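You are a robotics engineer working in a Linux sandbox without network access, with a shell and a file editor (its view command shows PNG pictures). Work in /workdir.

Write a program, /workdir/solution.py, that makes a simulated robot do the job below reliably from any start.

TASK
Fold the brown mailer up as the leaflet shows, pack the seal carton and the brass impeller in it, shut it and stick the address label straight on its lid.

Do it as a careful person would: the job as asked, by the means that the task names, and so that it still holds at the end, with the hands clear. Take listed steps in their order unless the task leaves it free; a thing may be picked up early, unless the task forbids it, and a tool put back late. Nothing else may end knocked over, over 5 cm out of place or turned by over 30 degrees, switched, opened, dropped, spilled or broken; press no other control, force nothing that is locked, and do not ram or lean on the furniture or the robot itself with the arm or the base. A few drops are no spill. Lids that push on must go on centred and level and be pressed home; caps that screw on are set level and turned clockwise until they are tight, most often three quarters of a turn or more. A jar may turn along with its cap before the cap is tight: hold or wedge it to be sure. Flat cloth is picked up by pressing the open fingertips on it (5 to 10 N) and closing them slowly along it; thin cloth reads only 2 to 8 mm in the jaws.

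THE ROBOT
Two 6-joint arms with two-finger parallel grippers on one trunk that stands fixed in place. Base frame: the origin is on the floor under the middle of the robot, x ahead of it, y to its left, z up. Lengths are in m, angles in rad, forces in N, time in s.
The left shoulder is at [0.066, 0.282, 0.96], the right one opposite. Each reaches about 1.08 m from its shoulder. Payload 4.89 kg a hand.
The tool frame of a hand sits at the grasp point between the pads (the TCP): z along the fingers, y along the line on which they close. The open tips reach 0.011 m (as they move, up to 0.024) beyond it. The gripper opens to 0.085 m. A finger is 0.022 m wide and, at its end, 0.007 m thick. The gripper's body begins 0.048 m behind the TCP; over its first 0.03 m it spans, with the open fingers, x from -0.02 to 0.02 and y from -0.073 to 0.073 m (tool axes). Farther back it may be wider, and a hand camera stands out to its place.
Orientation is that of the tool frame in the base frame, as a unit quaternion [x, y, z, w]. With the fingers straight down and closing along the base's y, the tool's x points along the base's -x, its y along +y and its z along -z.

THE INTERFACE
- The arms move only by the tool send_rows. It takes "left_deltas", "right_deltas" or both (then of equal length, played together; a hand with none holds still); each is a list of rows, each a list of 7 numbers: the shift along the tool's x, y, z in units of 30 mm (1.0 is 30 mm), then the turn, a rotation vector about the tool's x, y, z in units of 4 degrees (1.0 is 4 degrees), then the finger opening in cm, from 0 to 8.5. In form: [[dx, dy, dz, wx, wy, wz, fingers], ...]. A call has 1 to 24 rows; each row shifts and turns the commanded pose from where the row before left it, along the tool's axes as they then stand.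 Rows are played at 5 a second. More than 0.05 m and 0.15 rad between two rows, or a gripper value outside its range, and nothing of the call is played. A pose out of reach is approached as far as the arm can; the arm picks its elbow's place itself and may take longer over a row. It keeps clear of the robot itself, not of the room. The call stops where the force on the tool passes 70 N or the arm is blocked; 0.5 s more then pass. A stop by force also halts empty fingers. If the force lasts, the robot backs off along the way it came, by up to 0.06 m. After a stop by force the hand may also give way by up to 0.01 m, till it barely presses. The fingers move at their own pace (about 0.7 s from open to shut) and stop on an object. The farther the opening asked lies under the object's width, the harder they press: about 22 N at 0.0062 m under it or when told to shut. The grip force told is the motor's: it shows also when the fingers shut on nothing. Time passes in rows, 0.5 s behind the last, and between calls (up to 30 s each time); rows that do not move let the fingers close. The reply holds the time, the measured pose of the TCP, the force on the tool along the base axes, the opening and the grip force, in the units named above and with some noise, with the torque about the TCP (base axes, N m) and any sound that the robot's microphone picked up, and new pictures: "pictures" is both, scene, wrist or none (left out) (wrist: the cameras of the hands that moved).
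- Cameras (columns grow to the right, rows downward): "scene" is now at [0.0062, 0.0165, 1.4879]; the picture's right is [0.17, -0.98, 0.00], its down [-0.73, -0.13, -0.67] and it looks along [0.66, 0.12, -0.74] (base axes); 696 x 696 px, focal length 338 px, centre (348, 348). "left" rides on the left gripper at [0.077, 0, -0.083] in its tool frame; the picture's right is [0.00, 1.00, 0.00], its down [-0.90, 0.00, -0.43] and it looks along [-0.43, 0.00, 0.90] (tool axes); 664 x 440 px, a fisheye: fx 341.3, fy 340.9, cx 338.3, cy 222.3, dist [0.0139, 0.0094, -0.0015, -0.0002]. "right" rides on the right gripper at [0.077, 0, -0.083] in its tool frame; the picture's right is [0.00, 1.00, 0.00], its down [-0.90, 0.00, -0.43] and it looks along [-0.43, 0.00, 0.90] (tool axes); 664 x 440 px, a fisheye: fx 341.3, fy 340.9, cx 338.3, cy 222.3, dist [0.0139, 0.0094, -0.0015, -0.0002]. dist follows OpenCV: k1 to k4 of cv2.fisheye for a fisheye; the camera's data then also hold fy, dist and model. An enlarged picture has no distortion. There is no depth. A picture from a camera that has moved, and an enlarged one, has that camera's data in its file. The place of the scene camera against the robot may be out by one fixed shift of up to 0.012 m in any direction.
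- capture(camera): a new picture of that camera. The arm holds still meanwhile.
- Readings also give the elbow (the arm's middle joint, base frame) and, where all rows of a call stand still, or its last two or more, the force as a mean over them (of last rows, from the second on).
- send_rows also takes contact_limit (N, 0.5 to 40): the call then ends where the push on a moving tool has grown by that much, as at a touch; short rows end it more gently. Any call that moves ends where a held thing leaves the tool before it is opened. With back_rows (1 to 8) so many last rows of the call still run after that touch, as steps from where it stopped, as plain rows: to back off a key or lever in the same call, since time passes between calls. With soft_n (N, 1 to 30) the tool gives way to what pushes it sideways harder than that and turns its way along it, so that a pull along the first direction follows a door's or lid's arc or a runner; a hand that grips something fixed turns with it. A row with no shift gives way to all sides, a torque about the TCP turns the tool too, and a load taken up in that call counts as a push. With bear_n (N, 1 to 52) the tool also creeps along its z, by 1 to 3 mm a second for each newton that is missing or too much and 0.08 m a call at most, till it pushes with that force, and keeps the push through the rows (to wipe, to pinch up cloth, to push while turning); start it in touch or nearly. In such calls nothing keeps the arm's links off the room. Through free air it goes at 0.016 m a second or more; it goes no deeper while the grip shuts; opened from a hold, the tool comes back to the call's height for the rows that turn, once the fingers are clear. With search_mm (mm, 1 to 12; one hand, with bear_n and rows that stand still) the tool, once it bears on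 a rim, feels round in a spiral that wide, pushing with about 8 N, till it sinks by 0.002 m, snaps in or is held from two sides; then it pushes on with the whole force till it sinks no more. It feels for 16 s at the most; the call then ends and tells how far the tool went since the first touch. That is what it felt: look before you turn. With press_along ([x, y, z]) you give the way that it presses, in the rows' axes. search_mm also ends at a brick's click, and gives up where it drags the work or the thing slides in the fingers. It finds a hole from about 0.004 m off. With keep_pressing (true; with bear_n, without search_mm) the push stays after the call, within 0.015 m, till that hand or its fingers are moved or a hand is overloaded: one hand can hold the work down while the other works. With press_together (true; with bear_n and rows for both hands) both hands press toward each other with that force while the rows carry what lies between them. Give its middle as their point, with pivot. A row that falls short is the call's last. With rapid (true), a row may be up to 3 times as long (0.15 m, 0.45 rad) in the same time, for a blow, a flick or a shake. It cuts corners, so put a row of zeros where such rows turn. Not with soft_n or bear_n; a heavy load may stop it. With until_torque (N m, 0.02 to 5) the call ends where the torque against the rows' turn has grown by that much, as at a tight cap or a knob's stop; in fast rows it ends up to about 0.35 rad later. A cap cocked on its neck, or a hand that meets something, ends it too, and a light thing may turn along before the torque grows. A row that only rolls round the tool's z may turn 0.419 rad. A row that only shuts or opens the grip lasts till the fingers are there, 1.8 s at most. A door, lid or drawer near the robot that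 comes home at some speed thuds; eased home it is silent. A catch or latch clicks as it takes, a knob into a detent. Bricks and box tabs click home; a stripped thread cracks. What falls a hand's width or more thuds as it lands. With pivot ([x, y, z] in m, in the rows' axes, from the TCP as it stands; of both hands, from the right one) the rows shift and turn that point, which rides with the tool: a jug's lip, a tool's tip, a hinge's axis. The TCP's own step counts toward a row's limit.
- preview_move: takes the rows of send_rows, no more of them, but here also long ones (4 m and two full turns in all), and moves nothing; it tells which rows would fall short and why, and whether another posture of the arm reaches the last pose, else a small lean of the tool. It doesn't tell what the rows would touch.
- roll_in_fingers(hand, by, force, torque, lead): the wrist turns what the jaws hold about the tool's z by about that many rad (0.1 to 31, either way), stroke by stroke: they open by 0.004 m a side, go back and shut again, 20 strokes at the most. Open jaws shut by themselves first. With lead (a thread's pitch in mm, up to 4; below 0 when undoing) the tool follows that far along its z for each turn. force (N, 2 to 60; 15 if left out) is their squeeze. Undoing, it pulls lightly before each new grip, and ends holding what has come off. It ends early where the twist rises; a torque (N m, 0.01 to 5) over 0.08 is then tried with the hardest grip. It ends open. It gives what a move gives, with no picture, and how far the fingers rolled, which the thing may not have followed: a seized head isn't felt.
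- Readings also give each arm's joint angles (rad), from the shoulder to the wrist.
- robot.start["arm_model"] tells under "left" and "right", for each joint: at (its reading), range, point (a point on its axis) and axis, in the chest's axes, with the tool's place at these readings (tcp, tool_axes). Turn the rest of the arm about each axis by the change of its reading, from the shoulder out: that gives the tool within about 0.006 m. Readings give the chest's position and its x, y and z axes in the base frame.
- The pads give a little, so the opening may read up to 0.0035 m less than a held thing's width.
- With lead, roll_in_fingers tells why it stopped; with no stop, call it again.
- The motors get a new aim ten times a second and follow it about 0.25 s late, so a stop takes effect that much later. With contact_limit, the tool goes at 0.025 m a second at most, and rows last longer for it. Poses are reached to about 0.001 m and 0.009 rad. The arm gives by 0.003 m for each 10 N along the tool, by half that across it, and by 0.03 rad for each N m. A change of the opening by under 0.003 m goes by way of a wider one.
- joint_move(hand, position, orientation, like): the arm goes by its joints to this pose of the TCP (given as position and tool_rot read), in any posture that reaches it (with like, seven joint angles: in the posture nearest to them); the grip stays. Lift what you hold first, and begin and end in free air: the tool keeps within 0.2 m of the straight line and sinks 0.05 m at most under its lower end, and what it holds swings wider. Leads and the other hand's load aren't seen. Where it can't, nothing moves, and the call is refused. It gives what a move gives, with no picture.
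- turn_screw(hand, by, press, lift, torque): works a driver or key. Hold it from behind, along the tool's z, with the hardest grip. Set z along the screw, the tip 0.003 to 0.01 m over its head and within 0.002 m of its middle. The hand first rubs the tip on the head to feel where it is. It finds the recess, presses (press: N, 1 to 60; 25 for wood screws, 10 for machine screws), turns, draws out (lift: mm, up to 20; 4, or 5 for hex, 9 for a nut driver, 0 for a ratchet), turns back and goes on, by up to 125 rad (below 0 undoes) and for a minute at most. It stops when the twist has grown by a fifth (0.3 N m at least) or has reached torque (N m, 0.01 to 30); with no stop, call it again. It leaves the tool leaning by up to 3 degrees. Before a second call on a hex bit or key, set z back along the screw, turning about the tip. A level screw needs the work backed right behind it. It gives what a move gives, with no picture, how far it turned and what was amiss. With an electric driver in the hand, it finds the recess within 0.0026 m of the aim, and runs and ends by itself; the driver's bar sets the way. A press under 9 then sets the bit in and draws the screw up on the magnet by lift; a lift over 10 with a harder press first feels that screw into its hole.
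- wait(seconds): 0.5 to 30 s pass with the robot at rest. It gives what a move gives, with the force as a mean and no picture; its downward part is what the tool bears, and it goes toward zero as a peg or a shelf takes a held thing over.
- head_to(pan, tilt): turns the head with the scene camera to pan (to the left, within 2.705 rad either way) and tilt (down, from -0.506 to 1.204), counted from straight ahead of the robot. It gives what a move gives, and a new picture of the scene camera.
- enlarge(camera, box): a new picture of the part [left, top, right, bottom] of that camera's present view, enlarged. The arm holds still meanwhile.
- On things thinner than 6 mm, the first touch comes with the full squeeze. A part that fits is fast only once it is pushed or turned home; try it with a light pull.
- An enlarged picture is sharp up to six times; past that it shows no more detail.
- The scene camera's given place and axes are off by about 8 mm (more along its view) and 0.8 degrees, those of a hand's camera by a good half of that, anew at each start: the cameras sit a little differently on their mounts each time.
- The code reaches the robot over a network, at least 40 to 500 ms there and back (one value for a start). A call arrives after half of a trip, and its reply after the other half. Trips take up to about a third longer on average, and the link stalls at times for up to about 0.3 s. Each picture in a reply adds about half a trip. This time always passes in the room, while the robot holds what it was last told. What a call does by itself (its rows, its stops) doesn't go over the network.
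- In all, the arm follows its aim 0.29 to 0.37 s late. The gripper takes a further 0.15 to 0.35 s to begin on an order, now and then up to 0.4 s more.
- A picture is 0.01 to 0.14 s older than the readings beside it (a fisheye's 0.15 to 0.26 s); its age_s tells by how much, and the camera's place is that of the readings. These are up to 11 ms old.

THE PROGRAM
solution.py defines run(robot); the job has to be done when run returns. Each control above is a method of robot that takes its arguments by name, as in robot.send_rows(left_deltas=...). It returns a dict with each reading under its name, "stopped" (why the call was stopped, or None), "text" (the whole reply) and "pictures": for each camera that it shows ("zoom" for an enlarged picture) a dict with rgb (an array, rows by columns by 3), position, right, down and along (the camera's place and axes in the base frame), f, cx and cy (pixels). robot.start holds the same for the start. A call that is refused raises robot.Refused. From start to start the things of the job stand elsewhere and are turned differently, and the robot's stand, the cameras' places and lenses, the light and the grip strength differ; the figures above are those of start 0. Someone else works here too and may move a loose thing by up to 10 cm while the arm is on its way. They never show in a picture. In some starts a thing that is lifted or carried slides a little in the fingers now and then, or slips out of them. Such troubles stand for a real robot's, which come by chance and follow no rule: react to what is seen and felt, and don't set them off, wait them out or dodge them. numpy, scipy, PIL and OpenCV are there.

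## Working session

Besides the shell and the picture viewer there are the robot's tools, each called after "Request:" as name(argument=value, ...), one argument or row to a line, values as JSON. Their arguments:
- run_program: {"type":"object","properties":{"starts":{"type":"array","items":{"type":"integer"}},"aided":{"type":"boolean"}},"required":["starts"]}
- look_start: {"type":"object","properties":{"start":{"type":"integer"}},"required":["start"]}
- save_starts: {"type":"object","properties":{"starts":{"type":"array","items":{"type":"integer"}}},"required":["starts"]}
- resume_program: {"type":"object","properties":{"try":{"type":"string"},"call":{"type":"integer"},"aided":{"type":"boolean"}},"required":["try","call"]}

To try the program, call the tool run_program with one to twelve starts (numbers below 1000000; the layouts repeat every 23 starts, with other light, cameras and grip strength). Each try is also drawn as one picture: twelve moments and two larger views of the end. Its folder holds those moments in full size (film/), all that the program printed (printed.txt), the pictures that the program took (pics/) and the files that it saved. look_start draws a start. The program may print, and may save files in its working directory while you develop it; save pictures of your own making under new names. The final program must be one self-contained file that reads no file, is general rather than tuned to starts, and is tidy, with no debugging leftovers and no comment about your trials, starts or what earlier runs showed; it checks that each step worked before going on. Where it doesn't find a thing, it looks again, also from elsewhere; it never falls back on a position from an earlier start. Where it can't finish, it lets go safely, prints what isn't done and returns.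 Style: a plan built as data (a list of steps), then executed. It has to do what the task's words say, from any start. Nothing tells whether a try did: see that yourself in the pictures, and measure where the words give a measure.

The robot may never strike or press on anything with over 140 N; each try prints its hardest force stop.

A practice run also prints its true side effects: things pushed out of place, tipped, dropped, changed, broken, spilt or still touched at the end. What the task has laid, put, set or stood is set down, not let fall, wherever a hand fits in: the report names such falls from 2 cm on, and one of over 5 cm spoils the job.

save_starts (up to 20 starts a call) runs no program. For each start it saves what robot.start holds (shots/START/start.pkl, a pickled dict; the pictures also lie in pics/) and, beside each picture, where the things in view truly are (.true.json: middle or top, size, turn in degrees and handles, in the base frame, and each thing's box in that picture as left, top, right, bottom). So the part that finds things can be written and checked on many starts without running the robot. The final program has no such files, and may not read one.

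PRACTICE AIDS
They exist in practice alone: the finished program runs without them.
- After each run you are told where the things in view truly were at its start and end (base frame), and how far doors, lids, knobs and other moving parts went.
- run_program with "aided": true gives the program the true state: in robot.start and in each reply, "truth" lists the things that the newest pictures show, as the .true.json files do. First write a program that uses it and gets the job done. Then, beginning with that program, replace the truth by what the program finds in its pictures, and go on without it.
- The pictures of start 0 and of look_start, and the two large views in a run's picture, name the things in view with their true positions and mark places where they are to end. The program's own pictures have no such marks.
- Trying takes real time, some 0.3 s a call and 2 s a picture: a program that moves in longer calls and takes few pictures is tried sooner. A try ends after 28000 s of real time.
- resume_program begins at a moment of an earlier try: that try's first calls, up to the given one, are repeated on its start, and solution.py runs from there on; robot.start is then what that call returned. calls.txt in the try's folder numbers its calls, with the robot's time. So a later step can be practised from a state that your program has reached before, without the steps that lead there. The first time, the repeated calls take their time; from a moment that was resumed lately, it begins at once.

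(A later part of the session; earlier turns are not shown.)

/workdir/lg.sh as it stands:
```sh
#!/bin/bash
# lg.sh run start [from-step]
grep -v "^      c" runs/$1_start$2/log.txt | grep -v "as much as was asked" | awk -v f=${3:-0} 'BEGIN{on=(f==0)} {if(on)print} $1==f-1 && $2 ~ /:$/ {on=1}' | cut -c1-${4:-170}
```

```bash
cd /workdir && cat dev/rep.py dev/rep2.py | cut -c1-260; ls /tmp/st_* | head -50
```

```text
"""My own rough model of the cell, for designing motions offline."""
import numpy as np, mujoco, cv2, sys
from scipy.spatial import ConvexHull
from kin import *
T=1.5
import os
MARGIN=' margin="0.005" gap="0.005"' if int(mujoco.__version__.split('.')[1])<9 else ' gap="0.005"'
def mir(P): return [(-x,y) for x,y in P]
def box(x0,x1,y0,y1): return [(x0,y0),(x1,y0),(x1,y1),(x0,y1)]
EAR=[(89.9,59.3),(139,59.3),(141.7,62),(141.7,101),(119,115),(89.9,117)]
WING=[(81.8,121.5),(99,128),(118,143),(134.3,168),(134.3,204),(81.8,222)]
TUCK=[(-77,229),(77,229),(77,268),(72,279),(61,284),(-61,284),(-72,279),(-77,268)]
PAN={'floor':(None,box(-93.2,93.2,-56.5,56.5),None,None,0),
 'front wall':('floor',box(-89.9,89.9,-119.4,-56.5),(0,-56.5),(-1,0),180),
 'back wall':('floor',box(-89.9,89.9,56.5,119.4),(0,56.5),(1,0),180),
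 'lid':('back wall',box(-81.8,81.8,119.4,229),(0,119.4),(1,0),164),
 'tuck flap':('lid',TUCK,(0,229),(1,0),154)}
for n,s in (('right',1),('left',-1)):
    f=(lambda P:P) if s>0 else mir
    PAN[n+' front ear']=('front wall',f([(x,-y) for x,y in EAR]),(s*89.9,-88),(0,-s),58)
    PAN[n+' back ear']=('back wall',f(EAR),(s*89.9,88),(0,-s),58)
    PAN[n+' lid wing']=('lid',f(WING),(s*81.8,172),(0,-s),100)
    PAN[n+' outer wall']=('floor',f(box(93.2,156.3,-57.8,57.8)),(s*93.2,0),(0,-s),113)
    PAN[n+' wall top']=(n+' outer wall',f(box(156.3,163.2,-54.5,54.5)),(s*156.3,0),(0,-s),109)
    PAN[n+' inner wall']=(n+' wall top',f([(163.2,-54),(223.3,-51),(223.3,51),(163.2,54)]),(s*163.2,0),(0,-s),108)
def build(o,yaw,edge,mu_pad,mu_tab,mu_card,items,limit):
    assets=[]
    def mesh(name,V):
        assets.append(f'<mesh name="{name}" vertex="'+' '.join('%.5f'%v for v in np.ravel(V))+'"/>')
    def panel(n):
        par,P,piv,ax,L=PAN[n]; k=n.replace(' ','_')
        mesh(k,[(x/1e3,y/1e3,z/1e3) for x,y in P for z in (-T,T)])
        j='<freejoint name="floor"/>' if par is None else f'<joint name="{k}" pos="{piv[0]/1e3} {piv[1]/1e3} 0" axis="{ax[0]} {ax[1]} 0" range="-100 {limit}" stiffness="1" damping="{L*5e-5}" armature="{L*4e-7}" frictionloss="{L*1.2e-4}" solimpfriction="0.999 0
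        pos=f'pos="{o[0]} {o[1]} {0.7415}" euler="0 0 {yaw}"' if par is None else ''
        Q=np.array(P)/1e3; c=(Q.max(0)+Q.min(0))/2; z=(Q.max(0)-Q.min(0))/2
        shape=f'type="box" pos="{c[0]} {c[1]} 0" size="{z[0]} {z[1]} {T/1e3}"' if len(P)==4 and 'inner' not in n else f'type="mesh" mesh="{k}"'
        return f'<body name="{k}" {pos}>{j}<geom name="{k}" {shape} density="170" contype="2" conaffinity="7" friction="{mu_card}" rgba=".75 .6 .43 1"/>'+''.join(panel(c) for c in PAN if PAN[c][0]==n)+'</body>'
    blank=panel('floor')
    def prism(name,P,w): mesh(name,[(x/1e3,y/1e3,z/1e3) for y,z in P for x in (-w,w)]); return f'type="mesh" mesh="{name}"'
    hands=acts=eqs=''
    for h in ('left','right'):
        G='contype="4" conaffinity="10" priority="2" mass="0.01"'+MARGIN
        D=G+' friction="0.5" rgba=".3 .3 .33 1"'
        fing=''
        for s in (1,-1):
            k=f'{h}{s}'; m=lambda P:[(s*y,z) for y,z in P]
            fing+=f'''<body pos="0 {s*0.0132} -0.078" gravcomp="1"><joint name="a{k}" axis="{s} 0 0" range="-2 47" armature="0.002" damping="0.15"/>
            <geom name="link{k}" {prism('l'+k,m([(-6,0),(0,-6),(6,-3),(42,41),(37,50),(31,46)]),19.5)} {D}/>
            <body pos="0 {s*0.037} 0.044" gravcomp="1"><joint name="b{k}" axis="{-s} 0 0" armature="0.002"/>
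            <geom name="pad{k}" type="box" size="0.011 0.0035 0.01875" pos="0 {s*-0.0042} 0.0257" {G} friction="{mu_pad}" rgba=".6 .6 .65 1"/>
            <geom name="back{k}" {prism('f'+k,m([(-1,5),(5,5),(5,35),(2,38),(-1,38)]),7.5)} {D}/>
            <geom name="knuckle{k}" {prism('k'+k,m([(-6,-4),(-6,6),(5,6),(21,-1),(24,-7),(19,-13)]),13.5)} {D}/></body></body>
            <body pos="0 {s*0.0306} -0.084" gravcomp="1"><joint name="c{k}" axis="{s} 0 0" armature="0.002"/>
            <body pos="0 {s*0.0315} -0.0037" gravcomp="1"><joint name="d{k}" axis="{-s} 0 0" armature="0.002"/>
            <geom name="coupler{k}" {prism('c'+k,m([(-6,0),(0,-6),(6,0),(12,47),(6,53),(0,47)]),17.5)} {D}/></body><inertial pos="0 0 0" mass="0.01" diaginertia="1e-5 1e-5 1e-5"/></body>'''
            E='solref="0.004 1" solimp="0.99 0.999 0.001"'
            eqs+=f'<joint joint1="b{k}" joint2="a{k}" {E}/><joint joint1="c{k}" joint2="a{k}" {E}/><joint joint1="d{k}" joint2="a{k}" polycoef="0 0.01 0 0 0" {E}/>'
        eqs+=f'<joint joint1="a{h}1" joint2="a{h}-1" {E}/>'
        hands+=f'''<body name="m{h}" mocap="true"><site name="m{h}"/></body><body name="{h}" gravcomp="1"><freejoint name="{h}"/><site name="{h}"/>
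        <inertial pos="0 0 0" mass="3" diaginertia="0.03 0.03 0.03"/>
        <geom name="barrel{h}" type="cylinder" size="0.038 0.09" pos="0 0 -0.193" {D}/>
        <geom name="palm{h}" {prism('p'+h,[(-15,-48),(15,-48),(42,-85),(37,-104),(-37,-104),(-42,-85)],12)} {D}/>
        <geom name="sbox{h}" type="box" size="0.0125 0.022 0.019" pos="-0.0425 0 -0.103" {D}/>
        <geom name="cam{h}" type="box" size="0.013 0.013 0.013" pos="0.083 0 -0.101" euler="0 -25 0" {D}/>
        <geom name="stalk{h}" type="box" size="0.022 0.005 0.005" pos="0.054 0 -0.114" euler="0 -25 0" {D}/>{fing}</body>'''
        acts+=f'<position name="g{h}" joint="a{h}1" kp="22" forcerange="-2.4 2.4"/>'
    its=''
    for n,(x,y,a) in items.items():
        g={'seal carton':'type="box" size="0.036 0.024 0.0095" mass="0.04" rgba=".9 .42 .12 1"','brass impeller':'type="cylinder" size="0.026 0.009" mass="0.12" rgba=".55 .45 .12 1"','label feeder':'type="box" size="0.06 0.059 0.037" mass="0.6" rgba=".12 .12 .
        its+=f'<body name="{n}" pos="{x} {y} {0.7771 if n[0]=="l" else 0.7496}" euler="0 0 {a}"><freejoint/><geom name="{n}" {g} contype="2" conaffinity="7" friction="0.5"/></body>'
    return f'''<mujoco><option timestep="0.002" jacobian="sparse" tolerance="1e-7" iterations="30" integrator="implicitfast" cone="elliptic" impratio="50" noslip_iterations="0"><flag multiccd="enable"/></option>
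    <default><geom solref="0.004 1" solimp="0.97 0.995 0.0005"/></default><asset>{''.join(assets)}</asset>
    <worldbody><geom name="top" type="box" size="0.3 0.6 0.015" pos="{edge+0.3} 0.05 0.725" contype="8" conaffinity="2" priority="1" friction="{mu_tab}" rgba=".45 .55 .48 1"/><geom name="table" type="plane" size="2 2 1" pos="0 0 0.74" contype="0" conaffinity="
    {blank}{its}{hands}</worldbody><equality>{eqs}</equality><actuator>{acts}</actuator></mujoco>'''
def gap2a(g): return np.arcsin(0.037/0.0575)-np.arcsin((0.037-(0.085-g)/2)/0.0575)
def a2gap(a): return 0.085-2*(0.037-0.0575*np.sin(np.arcsin(0.037/0.0575)-a))
HS=('left','right')
class Refused(Exception): pass
class Robot:
    Refused=Refused
    def __init__(s,o=(0.7241,0.1012),yaw=-103.1,edge=0.6,seed=0,mu_pad=0.6,mu_tab=0.5,mu_card=0.45,items={},limit=179,back=(0.48,9),slop=0.0005,start=0):
        s.m=m=mujoco.MjModel.from_xml_string(build(o,yaw,edge,mu_pad,mu_tab,mu_card,items,limit)); s.d=d=mujoco.MjData(m)
        s.rng=np.random.default_rng(seed); s.K,st=load(start); s.items=items; s.back=back; s.slop=slop
        s.names=[n for n in PAN if n!='floor']; J=[m.joint(n.replace(' ','_')) for n in s.names]
        s.qa=np.array([j.qposadr[0] for j in J]); s.ji=np.array([j.id for j in J]); s.L=np.array([PAN[n][4] for n in s.names])/180
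        s.mx=np.zeros(len(J)); s.rest=np.zeros(len(J)); s.latched={}
        s.cmd={};s.aim={};s.g={};s.gq={};s.keep={};s.F={};s.M={};s.hist={};s.play={};s.Ff={}
        for h in HS:
            p,R=s.K[h].tcp.copy(),s.K[h].R0.copy(); s.cmd[h]=[p,R]; s.aim[h]=[p.copy(),R.copy()]; s.g[h]=0.085; s.gq[h]=0.085; s.play[h]=p.copy()
            a=m.joint(h).qposadr[0]; d.qpos[a:a+3]=p; d.qpos[a+3:a+7]=np.roll(Rot.from_matrix(R).as_quat(),1); s.F[h]=np.zeros(3); s.M[h]=np.zeros(3); s.Ff[h]=np.zeros(3)
            s.hist[h]=[(p.copy(),R.copy())]*10
        s.hb={h:m.body(h).id for h in HS}; s.hv={h:m.joint(h).dofadr[0] for h in HS}
        for h in HS: m.dof_damping[s.hv[h]:s.hv[h]+3]=300; m.dof_damping[s.hv[h]+3:s.hv[h]+6]=1.8
        mujoco.mj_forward(m,d); s.tick(0.1); s.calls=0; s.peak=0; s.warned=set(); s.frames=[]; s.film=None; s.touch={}
        s.start=s.reply(None); s.start['arm_model']=st['arm_model']; s.start['pictures']={}
    def creases(s):
        m,d=s.m,s.d; q=np.degrees(d.qpos[s.qa]); s.mx=np.maximum(s.mx,np.abs(q))
        s.cr=getattr(s,'cr',0*q); s.cr=s.cr+(1-s.cr)*(np.abs(q)>np.maximum(20,0.93*s.mx))*0.01/5
        sb=np.maximum(12,np.minimum(s.mx,(s.back[0]-0.08*s.cr)*s.mx+s.back[1]))
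        My=np.interp(s.mx,[0,45,100],[0.23,0.23,0.16])*s.L*(1-0.15*s.cr)
        s.rest=np.clip(s.rest,q-sb,q+sb); m.jnt_stiffness[s.ji]=My/np.radians(sb); m.qpos_spring[s.qa]=np.radians(s.rest)
        fl=m.body('floor').id; Rf=d.xmat[fl].reshape(3,3); d.qfrc_applied[:]=0
        for n,sg in (('right',1),('left',-1)):
            b=m.body(n+'_inner_wall').id; p=d.xpos[b]+d.xmat[b].reshape(3,3)@[sg*0.2245,0,0]; l=Rf.T@(p-d.xpos[fl])
            if n not in s.latched and abs(sg*l[0]-0.0863)<0.0015 and l[2]<0.0045:
                s.latched[n]=d.time; s.sound='click'
                for k in (' outer wall',' wall top',' inner wall'):
                    i=s.names.index(n+k); m.jnt_range[s.ji[i]]=np.radians([89,90.5])
    def pose(s,h): return s.d.xpos[s.hb[h]].copy(),s.d.xmat[s.hb[h]].reshape(3,3).copy()
    def tick(s,dur=0.02):
        m,d=s.m,s.d
        for _ in range(int(round(dur/0.02))):
            for h in HS:
                s.hist[h]=s.hist[h][1:]+[(s.cmd[h][0].copy(),s.cmd[h][1].copy())]; p,R=s.hist[h][2]
                s.play[h]=np.clip(s.play[h],p-s.slop,p+s.slop)
                s.aim[h][0]=s.aim[h][0]+0.18*(s.play[h]-s.aim[h][0]); D=s.aim[h][1].T@R; s.aim[h][1]=s.aim[h][1]@rv(0.09*np.array([D[2,1]-D[1,2],D[0,2]-D[2,0],D[1,0]-D[0,1]]))
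                tg=s.g[h] if s.g[h]>0 else -0.007
                s.gq[h]+=np.clip(tg-s.gq[h],-0.0024,0.0024); d.ctrl[m.actuator('g'+h).id]=gap2a(s.gq[h])
            for _ in range(2):
                s.creases()
                for h in HS:
                    p,R=s.pose(h); f=R@((R.T@(s.aim[h][0]-p))*[5000,5000,3300]); D=s.aim[h][1]@R.T; t=33*0.5*np.array([D[2,1]-D[1,2],D[0,2]-D[2,0],D[1,0]-D[0,1]])
                    d.xfrc_applied[s.hb[h]]=np.r_[f,t]; v=d.qvel[s.hv[h]:s.hv[h]+3]
                    s.F[h]=-(f-300*v); s.M[h]=-t
                mujoco.mj_step(m,d,5)
            for h in HS: s.Ff[h]+=0.35*(s.F[h]-s.Ff[h])
            if getattr(s,'touch',None) is not None:
                k=(m.geom_contype[d.contact.geom]==4).any(1)
                for (g1,g2),dist in zip(d.contact.geom[k],d.contact.dist[k]):
                    if m.geom_contype[g1]!=4: g1,g2=g2,g1
                    a,b=m.geom(g1).name,m.geom(g2).name
                    a=a.replace('left','L').replace('right','R').replace('-1','').replace('1','').replace('back','pad')+'>'+(''.join(w[0] for w in b.split('_')).upper() if '_' in b else b)
                    s.touch[a]=min(s.touch.get(a,9),max(0,dist*1000))
    def angles(s): return dict(zip(s.names,np.degrees(s.d.qpos[s.qa])))
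    def truth(s):
        d,m=s.d,s.m; out=[]
        for n,b in [('brown mailer','floor')]+[(n,n) for n in s.items]:
            i=m.body(b).id; R=d.xmat[i].reshape(3,3)
            out.append(dict(name=n,centre=list(d.xpos[i]),yaw=np.degrees(np.arctan2(R[1,0],R[0,0])),tilt=round(np.degrees(np.arccos(min(1,R[2,2]))))))
        return out+[dict(name='brown mailer '+n,now=a) for n,a in s.angles().items()]
    def reply(s,stop,text=''):
        r={'stopped':stop,'time_s':s.d.time,'truth':s.truth(),'pictures':{},'text':text+'time_s'}
        if getattr(s,'sound',None): r['sound']=s.sound; r['text']+='\nheard: '+s.sound; s.sound=None
        for h in HS:
            p,R=s.pose(h); r[h+'_position']=list(p); r[h+'_tool_rot']=list(Rot.from_matrix(R).as_quat())
            r[h+'_contact_force']=list(s.Ff[h]+s.rng.normal(0,0.55,3)); r[h+'_mean force']=list(s.Ff[h]+s.rng.normal(0,0.15,3)); r[h+'_moment']=list(s.M[h])
            r[h+'_finger_gap']=max(0,a2gap(s.d.joint(f'a{h}1').qpos[0])); r[h+'_joint angles']=list(np.insert(s.K[h].q,2,0))
        return r
    def check(s):
        for h in HS:
            k=s.K[h]; k.q,e=k.ik(*s.cmd[h])
            if e>0.001 and (s.calls,h) not in s.warned: s.warned.add((s.calls,h)); print('  REACH',h,s.cmd[h][0].round(3),k.q.round(2),'%.3f'%e)
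        C={h:s.K[h].caps(s.K[h].q) for h in HS}
        c=min(segd(a,b,c,d)-r-q+0.015*(i>4 or j>4) for i,(a,b,r) in enumerate(C['left']) for j,(c,d,q) in enumerate(C['right']))
        if c<0.03 and (s.calls,'c') not in s.warned: s.warned.add((s.calls,'c')); print('  ARMS CLOSE %.3f'%c)
        for h in HS:
            lo=min(min(a[2],b[2])-r if max(a[0],b[0])>0.50 else 1 for a,b,r in C[h][:4])
            if lo<0.80 and (s.calls,'t') not in s.warned: s.warned.add((s.calls,'t')); print('  ARM LOW',h,'%.3f'%lo)
    def send_rows(s,left_deltas=None,right_deltas=None,contact_limit=None,bear_n=None,press_along=None,keep_pressing=False,pictures=None,press_together=False):
        rows={h:np.array(r,float) for h,r in zip(HS,(left_deltas,right_deltas)) if r is not None}; s.calls+=1
        for r in rows.values():
            assert 1<=len(r)<=24 and np.linalg.norm(r[:,:3],axis=1).max()*0.03<=0.0501 and r[:,6].min()>=0 and r[:,6].max()<=8.5
            assert all(np.linalg.norm(x[3:6])*np.radians(4)<=(0.419 if not np.any(x[:5]) else 0.1501) for x in r)
        for h in rows: s.keep.pop(h,None)
        s.tick(0.12); F0={h:s.Ff[h].copy() for h in HS}; stop=None
        for i in range(len(next(iter(rows.values())))):
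            n=10
            if contact_limit: n=max(10,int(max(np.linalg.norm(r[i,:3])*0.03 for r in rows.values())/0.025/0.02))
            if all(not np.any(r[i,:6]) for r in rows.values()): n=max(n,int(max(abs(r[i,6]/100-s.g[h]) for h,r in rows.items())/0.0024+10*any(abs(r[i,6]/100-s.g[h])>1e-4 for h,r in rows.items())))
            dp={h:s.cmd[h][1]@r[i,:3]*0.03/n for h,r in rows.items()}
            for j in range(n):
                for h,r in rows.items():
                    s.g[h]=r[i,6]/100; s.cmd[h][0]=s.cmd[h][0]+dp[h]; s.cmd[h][1]=s.cmd[h][1]@rv(np.radians(4)*r[i,3:6]/n)
                    if bear_n:
                        u=s.cmd[h][1]@(np.array(press_along) if press_along else [0,0,1.]); miss=bear_n+s.Ff[h]@u
                        s.cmd[h][0]=s.cmd[h][0]+u*np.clip(miss*0.0009,-0.016,0.016)*0.02
                s.tick()
                for h in HS:
                    s.peak=max(s.peak,np.linalg.norm(s.Ff[h]))
                    if np.linalg.norm(s.Ff[h])>70: stop=f'stopped ({h} hand): the force on the tool passed its limit'
                    if contact_limit and h in rows and np.any(dp[h]) and -(s.Ff[h]-F0[h])@dp[h]/np.linalg.norm(dp[h])>contact_limit: stop=f'stopped ({h} hand): the force on the tool changed by as much as was asked'
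                if stop: break
            s.check()
            if stop: break
        if stop:
            for h in HS:
                if h not in s.keep or 'limit' in stop: s.cmd[h][0]=s.pose(h)[0]+0; s.hist[h]=[(s.cmd[h][0].copy(),s.cmd[h][1].copy())]*10; s.aim[h][0]=s.cmd[h][0].copy()
        s.tick(0.5); r=None
        if bear_n:
            for h in rows:
                if keep_pressing: s.keep[h]=1
                else:
                    u=s.cmd[h][1]@(np.array(press_along) if press_along else [0,0,1.]); r=s.reply(stop); s.cmd[h][0]=s.cmd[h][0]-u*((s.cmd[h][0]-s.pose(h)[0])@u)*0.7
        r=r or s.reply(stop); s.tick(0.12); return r
    def wait(s,seconds): s.tick(seconds); return s.reply(None)
    def __getstate__(s): return dict(s.__dict__)
    def polys(s):
        m,d=s.m,s.d
        if not hasattr(s,'faces'):
            s.faces=[]
                z=m.geom_size[g]; t=m.geom_type[g]
                if t==0: continue
                if t==7: i=m.geom_dataid[g]; V=m.mesh_vert[m.mesh_vertadr[i]:m.mesh_vertadr[i]+m.mesh_vertnum[i]].astype(float)
                elif t==6: V=np.array([(a,b,c) for a in (-1,1) for b in (-1,1) for c in (-1,1)])*z
                else: V=np.array([(z[0]*np.cos(a),z[0]*np.sin(a),c*z[1]) for a in np.arange(14)*np.pi/7 for c in (-1,1)])
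                for e in np.unique(ConvexHull(V).equations.round(4),axis=0):
                    P=V[np.abs(V@e[:3]+e[3])<1.5e-4]
                    if len(P)>2: s.faces.append((g,P,e[:3]))
        for g,P,n in s.faces:
            R=d.geom_xmat[g].reshape(3,3); yield P@R.T+d.geom_xpos[g],R@n,m.geom_rgba[g]
    def draw(s,c,az=180,el=35,S=440,width=0.44):
        a,e=np.radians([az,el]); v=np.array([np.cos(a)*np.cos(e),np.sin(a)*np.cos(e),np.sin(e)]); r=np.array([-np.sin(a),np.cos(a),0]); u=np.cross(v,r); k=S/width
        im=np.full((S,S,3),235,np.uint8); Z=np.full((S,S),-9.); yy,xx=np.mgrid[:S,:S]
        for P,n,col in s.polys():
            if n@v<0.01: continue
            Q=P-c; uv=cv2.convexHull(np.c_[S/2+k*Q@r,S/2-k*Q@u].round().astype(np.int32))
            x,y,w,h=cv2.boundingRect(uv); x0,y0,x1,y1=max(x,0),max(y,0),min(x+w,S),min(y+h,S)
            if x0>=x1 or y0>=y1: continue
            M=np.zeros((y1-y0,x1-x0),np.uint8); cv2.fillConvexPoly(M,uv-[x0,y0],1); cv2.polylines(M,[uv-[x0,y0]],True,2)
            z=np.clip((Q[0]@n-(xx[y0:y1,x0:x1]-S/2)/k*(r@n)+(yy[y0:y1,x0:x1]-S/2)/k*(u@n))/(n@v),(Q@v).min(),(Q@v).max())
            ok=(M>0)&(z>Z[y0:y1,x0:x1]); Z[y0:y1,x0:x1][ok]=z[ok]; cc=255*col[2::-1]*(0.7+0.3*n@[-0.5,0.3,0.8])
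            im[y0:y1,x0:x1][ok&(M==1)]=cc; im[y0:y1,x0:x1][ok&(M==2)]=cc*0.5
        return im
    def shot(s,name,c,**k):
        im=s.draw(np.array(c),**k); cv2.putText(im,name,(4,18),0,0.6,(0,0,200),2); s.frames.append(im)
    def save(s,f='/tmp/a.png',cols=4,pick=None):
        ims=[s.frames[i] for i in pick if i<len(s.frames)] if pick else list(s.frames); cols=min(cols,len(ims))
        while len(ims)%cols: ims.append(np.zeros_like(ims[0]))
        cv2.imwrite(f,np.vstack([np.hstack(ims[i:i+cols]) for i in range(0,len(ims),cols)]))
"replica with cameras"
from rep import *
import rep
from lay import things
RAYS={}
def rays(c,H,W):
    k=(c['f'],c['cx'],c['cy'],H,W)
    if k not in RAYS:
        v,u=np.mgrid[:H,:W]+0.5; x,y=(u-c['cx'])/c['f'],(v-c['cy'])/c.get('fy',c['f'])
        if 'dist' in c:
            r=np.hypot(x,y)+1e-9; a=r.copy()
            for _ in range(8): a=r/np.polyval([*c['dist'][::-1],1],a*a)
            D=np.dstack([x/r*np.sin(a),y/r*np.sin(a),np.cos(a)])
        else: D=np.dstack([x,y,1+0*x]); D/=np.linalg.norm(D,axis=2)[...,None]
        if 'dist' not in c and c['f']>400: return D.astype(np.float32)
        RAYS[k]=D.astype(np.float32)
    return RAYS[k]
def proj(c,Q):
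    x,y,z=Q.T
    if 'dist' in c:
        r=np.hypot(x,y)+1e-9; a=np.minimum(np.arctan2(r,z),1.6); k=a*np.polyval([*c['dist'][::-1],1],a*a)/r
    else: k=1/np.maximum(z,0.02)
    return np.c_[c['cx']+c['f']*k*x,c['cy']+c.get('fy',c['f'])*k*y]-0.5
class Cam(Robot):
    def __init__(s,start=0,seed=0,**k):
        T=things(start); m=T['brown mailer']
        l=T['address label']; a=np.radians(l['yaw']+90); T.setdefault('label feeder',dict(centre=[l['centre'][0]+.035*np.cos(a),l['centre'][1]+.035*np.sin(a)],yaw=l['yaw']))
        items={n:(*T[n]['centre'][:2],T[n]['yaw']) for n in ('seal carton','brass impeller','label feeder')}
        s.edge=0.65 if start in (6,10,12,13,14,18) else 0.6
        super().__init__(o=m['centre'][:2],yaw=m['yaw'],edge=s.edge,items=items,start=start,seed=seed,**k)
        s.cams={n:{a:b for a,b in c.items() if a!='rgb'} for n,c in load(start)[1]['pictures'].items()}
        s.err={n:(s.rng.normal(0,1,3)*[.004,.004,.008]*(1 if n=='scene' else .5),rv(np.radians(s.rng.normal(0,.45 if n=='scene' else .25,3)))) for n in s.cams}
        l=T['address label']; s.label=('world',np.array([(-1,-1,0),(1,-1,0),(1,1,0),(-1,1,0)])*0.0475@rv([0,0,np.radians(l['yaw'])]).T+l['centre'])
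        s.pics=[]; s.start['pictures']={'scene':s.picture('scene')}
    def body(s,n): i=s.m.body(n).id; return s.d.xpos[i],s.d.xmat[i].reshape(3,3)
    def label_at(s):
        p,R=s.body(s.label[0]); return s.label[1]@R.T+p
    def send_rows(s,**k):
        r=super().send_rows(**k); L=s.label_at(); p,R=s.body('left'); tip=p+R[:,2]*0.015; new=None
        if s.label[0]=='world' and s.g['left']==0 and np.linalg.norm(L-tip,axis=1).min()<0.03: new='left'; print('  label gripped at',((L[np.linalg.norm(L-tip,axis=1).argmin()]-p)@R*1000).round(1))
        if s.label[0]=='left' and s.g['left']>0.002:
            p,R=s.body('lid'); s.label=('lid',np.array([(-1,-1,0),(1,-1,0),(1,1,0),(-1,1,0)])*0.0475+[0.0195,0.1759,-0.0018])
        if new: s.label=(new,(L-p)@R)
        return r
    def picture(s,n,box=None):
        c=dict(s.cams[n]); H,W=(696,696) if n=='scene' else (440,664)
        if n!='scene':
            p,R=s.pose(n); c['position']=p+R@[0.077,0,-0.083]; c['right']=R[:,1]; c['down']=R@[-0.9033,0,-0.4291]; c['along']=R@[-0.4291,0,0.9033]
        if box:
            z=min(696/(box[2]-box[0]),6); c.update(f=c['f']*z,cx=(c['cx']-box[0])*z,cy=(c['cy']-box[1])*z); H=W=int(round((box[2]-box[0])*z))
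        A=np.array([c[k] for k in ('right','down','along')]).T; e=c['position']+A@s.err[n][0]; A=A@s.err[n][1]; D=rays(c,H,W)
        im=np.full((H,W,3),(120,116,116),np.float32); Z=np.full((H,W),9.,np.float32); up=np.array([0,0,1.])
        F=[f for f in s.polys()]; p,R=s.body('seal carton')
        F.append((np.array([(-1,-1,0),(1,-1,0),(1,1,0),(-1,1,0)])*[.032,.0205,0]@R.T+p+R[:,2]*0.0098,R[:,2],np.array([.95,.92,.88,1])))
        L=s.label_at(); nn=np.cross(L[1]-L[0],L[2]-L[0]); nn/=np.linalg.norm(nn); F+=[(L,k*nn,np.array([.95,.92,.88,1])) for k in (1,-1)]
        for P,nr,col in F:
            if (e-P[0])@nr<=0: continue
            Q=(P-e)@A; N=nr@A
            if Q[:,2].max()<0.02: continue
            cen=Q.mean(0); u=Q[0]-cen; Q=Q[np.argsort(np.arctan2((Q-cen)@np.cross(N,u),(Q-cen)@u))]
            big=np.ptp(Q,axis=0).max()>0.5; rim=np.linspace(Q,np.roll(Q,-1,0),40 if big else 5,endpoint=False,axis=1).reshape(-1,3)
            uv=np.clip(proj(c,rim),-4000,4000); x0,y0=np.maximum(uv.min(0)-2,0).astype(int); x1,y1=np.minimum(uv.max(0)+3,(W,H)).astype(int)
            if big: x0,y0,x1,y1=0,0,W,H
            if x0>=x1 or y0>=y1: continue
            d=D[y0:y1,x0:x1]; t=(Q[0]@N)/(d@N.astype(np.float32)-1e-9); ok=(t>0.012)&(t<Z[y0:y1,x0:x1])
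            for a,b in zip(Q,np.roll(Q,-1,0)): ok&=d@np.cross(b,a).astype(np.float32)>=0
            Z[y0:y1,x0:x1][ok]=t[ok]; im[y0:y1,x0:x1][ok]=255*col[:3]*(0.72+0.28*nr@[-0.4,0.2,0.9])
        for h in HS:
            k=s.K[h]; P=k.fk(k.q)[2]
            for a,b,r in k.caps(k.q)[:4]+[(P[1],P[2],0.055)]:
                for q in np.linspace(a,b,2+int(np.linalg.norm(a-b)/0.025)):
                    q=(q-e)@A; l=np.linalg.norm(q)
                    if q[2]<0.05: continue
                    (u,v),w=proj(c,q[None])[0],int(2.2*c['f']*r/l)+2; x0,y0,x1,y1=[int(x) for x in (max(u-w,0),max(v-w,0),min(u+w,W),min(v+w,H))]
                    if x0>=x1 or y0>=y1: continue
                    t=D[y0:y1,x0:x1]@q.astype(np.float32); disc=r*r-l*l+t*t; t=t-np.sqrt(np.maximum(disc,0)); ok=(disc>0)&(t<Z[y0:y1,x0:x1])
                    Z[y0:y1,x0:x1][ok]=t[ok]; im[y0:y1,x0:x1][ok]=(190,190,195)
        c['rgb']=np.clip(cv2.GaussianBlur(im,(0,0),0.8)+s.rng.normal(0,1.5,im.shape),0,255).astype(np.uint8); s.pics.append(c['rgb']); return c
    def capture(s,camera): s.tick(0.3); return {'pictures':{camera:s.picture(camera)},'truth':s.truth(),'text':'','stopped':None}
    def enlarge(s,camera,box): s.tick(0.3); return {'pictures':{'zoom':s.picture(camera,box)},'truth':s.truth(),'text':'','stopped':None}
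    def head_to(s,pan,tilt): return s.reply(None)
/tmp/st_0_1.pkl
/tmp/st_0_10.pkl
/tmp/st_0_11.pkl
/tmp/st_0_12.pkl
/tmp/st_0_13.pkl
/tmp/st_0_14.pkl
/tmp/st_0_15.pkl
/tmp/st_0_16.pkl
/tmp/st_0_17.pkl
/tmp/st_0_18.pkl
/tmp/st_0_19.pkl
/tmp/st_0_2.pkl
/tmp/st_0_20.pkl
/tmp/st_0_21.pkl
/tmp/st_0_22.pkl
/tmp/st_0_23.pkl
/tmp/st_0_24.pkl
/tmp/st_0_3.pkl
/tmp/st_0_4.pkl
/tmp/st_0_5.pkl
/tmp/st_0_6.pkl
/tmp/st_0_7.pkl
/tmp/st_0_8.pkl
/tmp/st_0_9.pkl
/tmp/st_12_1.pkl
/tmp/st_12_2.pkl
/tmp/st_12_3.pkl
/tmp/st_13_1.pkl
/tmp/st_13_2.pkl
/tmp/st_13_3.pkl
/tmp/st_1_1.pkl
/tmp/st_1_2.pkl
/tmp/st_1_3.pkl
```

```bash
cd /workdir && ./lg.sh 055 37 17 200 | head -40; grep -n "c15[0-9] \|c16[0-9] \|c17[0-9] " runs/055_start37/log.txt | cut -c1-200 | head -60
```

```text
    find c133 carton True [ 730. -262.  -45.] true [ 730. -261.  135.]
    fit c139 q0.95 true-est(-0.8 -1.2 z1.0 yaw -0.0 tilt 0) Ba 85/85 Li -0/0
    find c147 carton True [736.3  83.2   0. ] true [ 735.   84. -180.]
    fit c149 q0.95 true-est(-0.5 -1.3 z1.0 yaw -0.0 tilt 0) Ba 85/85 Li -0/0
17 pack: True c149 t350 Ba=85
    find c151 impeller True [ 832.6 -272.9    0. ] true [ 832. -273.  -66.]
    fit c157 q0.96 true-est(-0.6 -1.5 z1.0 yaw -0.0 tilt 0) Ba 85/85 Li -0/0
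    c159 !! stopped in row 9 (right hand): the held thing left the tool; the commanded pose is now the measured one
    find c162 impeller True [738.5   4.6   0. ] true [738.   5. -90.]
    fit c164 q0.96 true-est(-0.6 -1.5 z1.0 yaw 0.0 tilt 0) Ba 85/85 Li -0/0
18 pack: True c164 t376 Ba=85
19 take_wing: True c167 t384 Ba=85
    fit c179 q0.91 true-est(-1.3 -1.8 z1.0 yaw 0.5 tilt 0) Ba 85/85 Li -1/0 Tu 61/58
20 fold_tuck: True c179 t412 Ba=85 Tu=58
21 take_wing: True c182 t420 Ba=85 Tu=58
    fit c189 q0.93 true-est(-0.5 -1.7 z1.0 yaw 0.2 tilt 0) Ba 86/85 Li -2/0 LW 51/53 RW 53/55
22 swing_wings: True c189 t438 Ba=85 Tu=58 LW=53 RW=55
    fit c195 q0.94 true-est(-0.7 -1.5 z1.0 yaw 0.3 tilt 0) Ba 85/85 Li -4/-1 LW 91/93 RW 91/94
23 pinch_wings: True c195 t452 Ba=85 Tu=58 LW=93 RW=94
    fit c209 q0.95 true-est(-0.6 -1.7 z1.0 yaw 0.4 tilt 0) Ba 92/85 Li 91/91 Tu 90/88
    fit c210 q0.95 true-est(0.1 -1.1 z1.0 yaw 0.9 tilt 0)
24 shut_lid: True c210 t482 Ba=85 LW=93 RW=94
    label fit q0.99 [774.3 438.9  23.4] ([0.773, 0.44, 0.815], -66.0, 0, [0.814, 0.816])
    find c212 label True [774.3 438.9  23.4] true [773. 440. -66.]
    label fit q0.99 [774.2 438.7  23.4] ([0.773, 0.44, 0.815], -66.0, 0, [0.814, 0.816])
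    find c214 label True [774.2 438.7  23.4] true [773. 440. -66.]
    held label q1.00 {'beside': np.float64(33.1), 'beyond': np.float64(30.4), 'askew': np.float64(0.7), 'swing': np.float64(0.0)}
25 peel_label: True c232 t522 LW=93 RW=94
    fit c233 q0.95 true-est(-0.6 -1.7 z1.0 yaw 0.4 tilt 0) Ba 92/91 Li 90/91
26 lay_label: True c243 t549 LW=93 RW=94
    fit c264 q0.94 true-est(-1.0 -1.2 z1.0 yaw -0.2 tilt 0) Ba 91/90 Li 90/93 Tu 90/87
    fit c265 q0.97 true-est(0.2 -2.2 z1.0 yaw 1.3 tilt 0)
    label fit q1.00 [741.2  24.1   0.9] ([0.744, 0.025, 0.804], -89.0, 2, [0.802, 0.806])
27 press_label: True c266 t586 Tu=87 LW=93 RW=94
28 clear_hands: True c267 t593 Tu=87 LW=93 RW=94
166:      c150 R[318.5  99.1  90.9] F[-0.   0.8 -0.1] g76.1 
167:    find c151 impeller True [ 832.6 -272.9    0. ] true [ 832. -273.  -66.]
168:      c152 R[319.4  97.7  31.2] F[-0.5  0.7 -0.3] g76.4 
169:      c153 R[319.7  98.9   9.9] F[0.3 0.2 0.2] g76.2 
170:      c154 R[320.6  99.   12.3] F[0.  0.  0.3] g51.1 
171:      c155 R[320.6  98.8  34.7] F[-0.7  0.6 -0.2] g51.1 
172:      c156 R[320.9   2.2  32.7] F[ 0.   0.  -1.5] g51.1 
173:    fit c157 q0.96 true-est(-0.6 -1.5 z1.0 yaw -0.0 tilt 0) Ba 85/85 Li -0/0
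174:      c158 R[192.    1.5  33.8] F[ 0.   1.  -1.4] g51.1 
175:    c159 !! stopped in row 9 (right hand): the held thing left the tool; the commanded pose is now the measured one
176:      c159 R[27.8  0.  83.6] F[ 1.   0.2 -0.3] g42.9 touch
177:      c160 R[28.   0.6 83.8] F[ 0.  -0.   0.2] g60.1 
178:      c161 R[ 28.9   0.8 109.7] F[-0.2  0.1  0.3] g60.1 
179:    find c162 impeller True [738.5   4.6   0. ] true [738.   5. -90.]
180:      c163 R[292.  -70.4 154.8] F[-0.1 -0.8  0.1] g0.0 
181:    fit c164 q0.96 true-est(-0.6 -1.5 z1.0 yaw 0.0 tilt 0) Ba 85/85 Li -0/0
182:18 pack: True c164 t376 Ba=85
183:      c165 L[-104.5   64.9  106.7] F[ 0.  -0.6 -0.1] g44.7 
184:      c166 L[-111.4   65.7  109.6] F[ 0.7 -0.9  0.3] g13.6 
185:      c167 L[-109.2   65.5  108. ] F[ 0.3 -0.5  0.1] g3.1 
186:19 take_wing: True c167 t384 Ba=85
187:      c168 R[228.8  19.9 228.3] F[-0.   0.3 -0.4] g44.5 
188:      c169 R[ 36.9  75.3 194.1] F[-0.7 -0.4  0.4] g44.8 
189:      c170 R[ 38.3  73.4 198. ] F[-0.2  0.3  0.3] g13.6 
190:      c171 R[ 36.6  73.4 196.2] F[0.4 0.1 0.1] g2.7 
191:      c172 R[ 36.5  47.9 179.1] F[0.7 0.1 0.2] g3.2 
192:      c173 R[ 36.   57.9 192. ] F[ 4.1 -1.7  2.2] g2.7 
193:      c174 R[ 34.8  58.8 191.1] F[0.1 0.1 0.2] g23.8 
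194:      c175 R[ 83.3  29.1 227.9] F[-1.1  0.6 -0.1] g23.8 
195:      c176 R[ 13.8  57.7 170.9] F[1.6 0.7 4.1] g34.3 
196:      c177 R[ 12.9  65.9 203.1] F[-0.1  0.8 -0.1] g42.2 
197:      c178 R[229.   19.1 189.9] F[ 0.6 -0.6  0.7] g44.9 
198:    fit c179 q0.91 true-est(-1.3 -1.8 z1.0 yaw 0.5 tilt 0) Ba 85/85 Li -1/0 Tu 61/58
199:20 fold_tuck: True c179 t412 Ba=85 Tu=58
```

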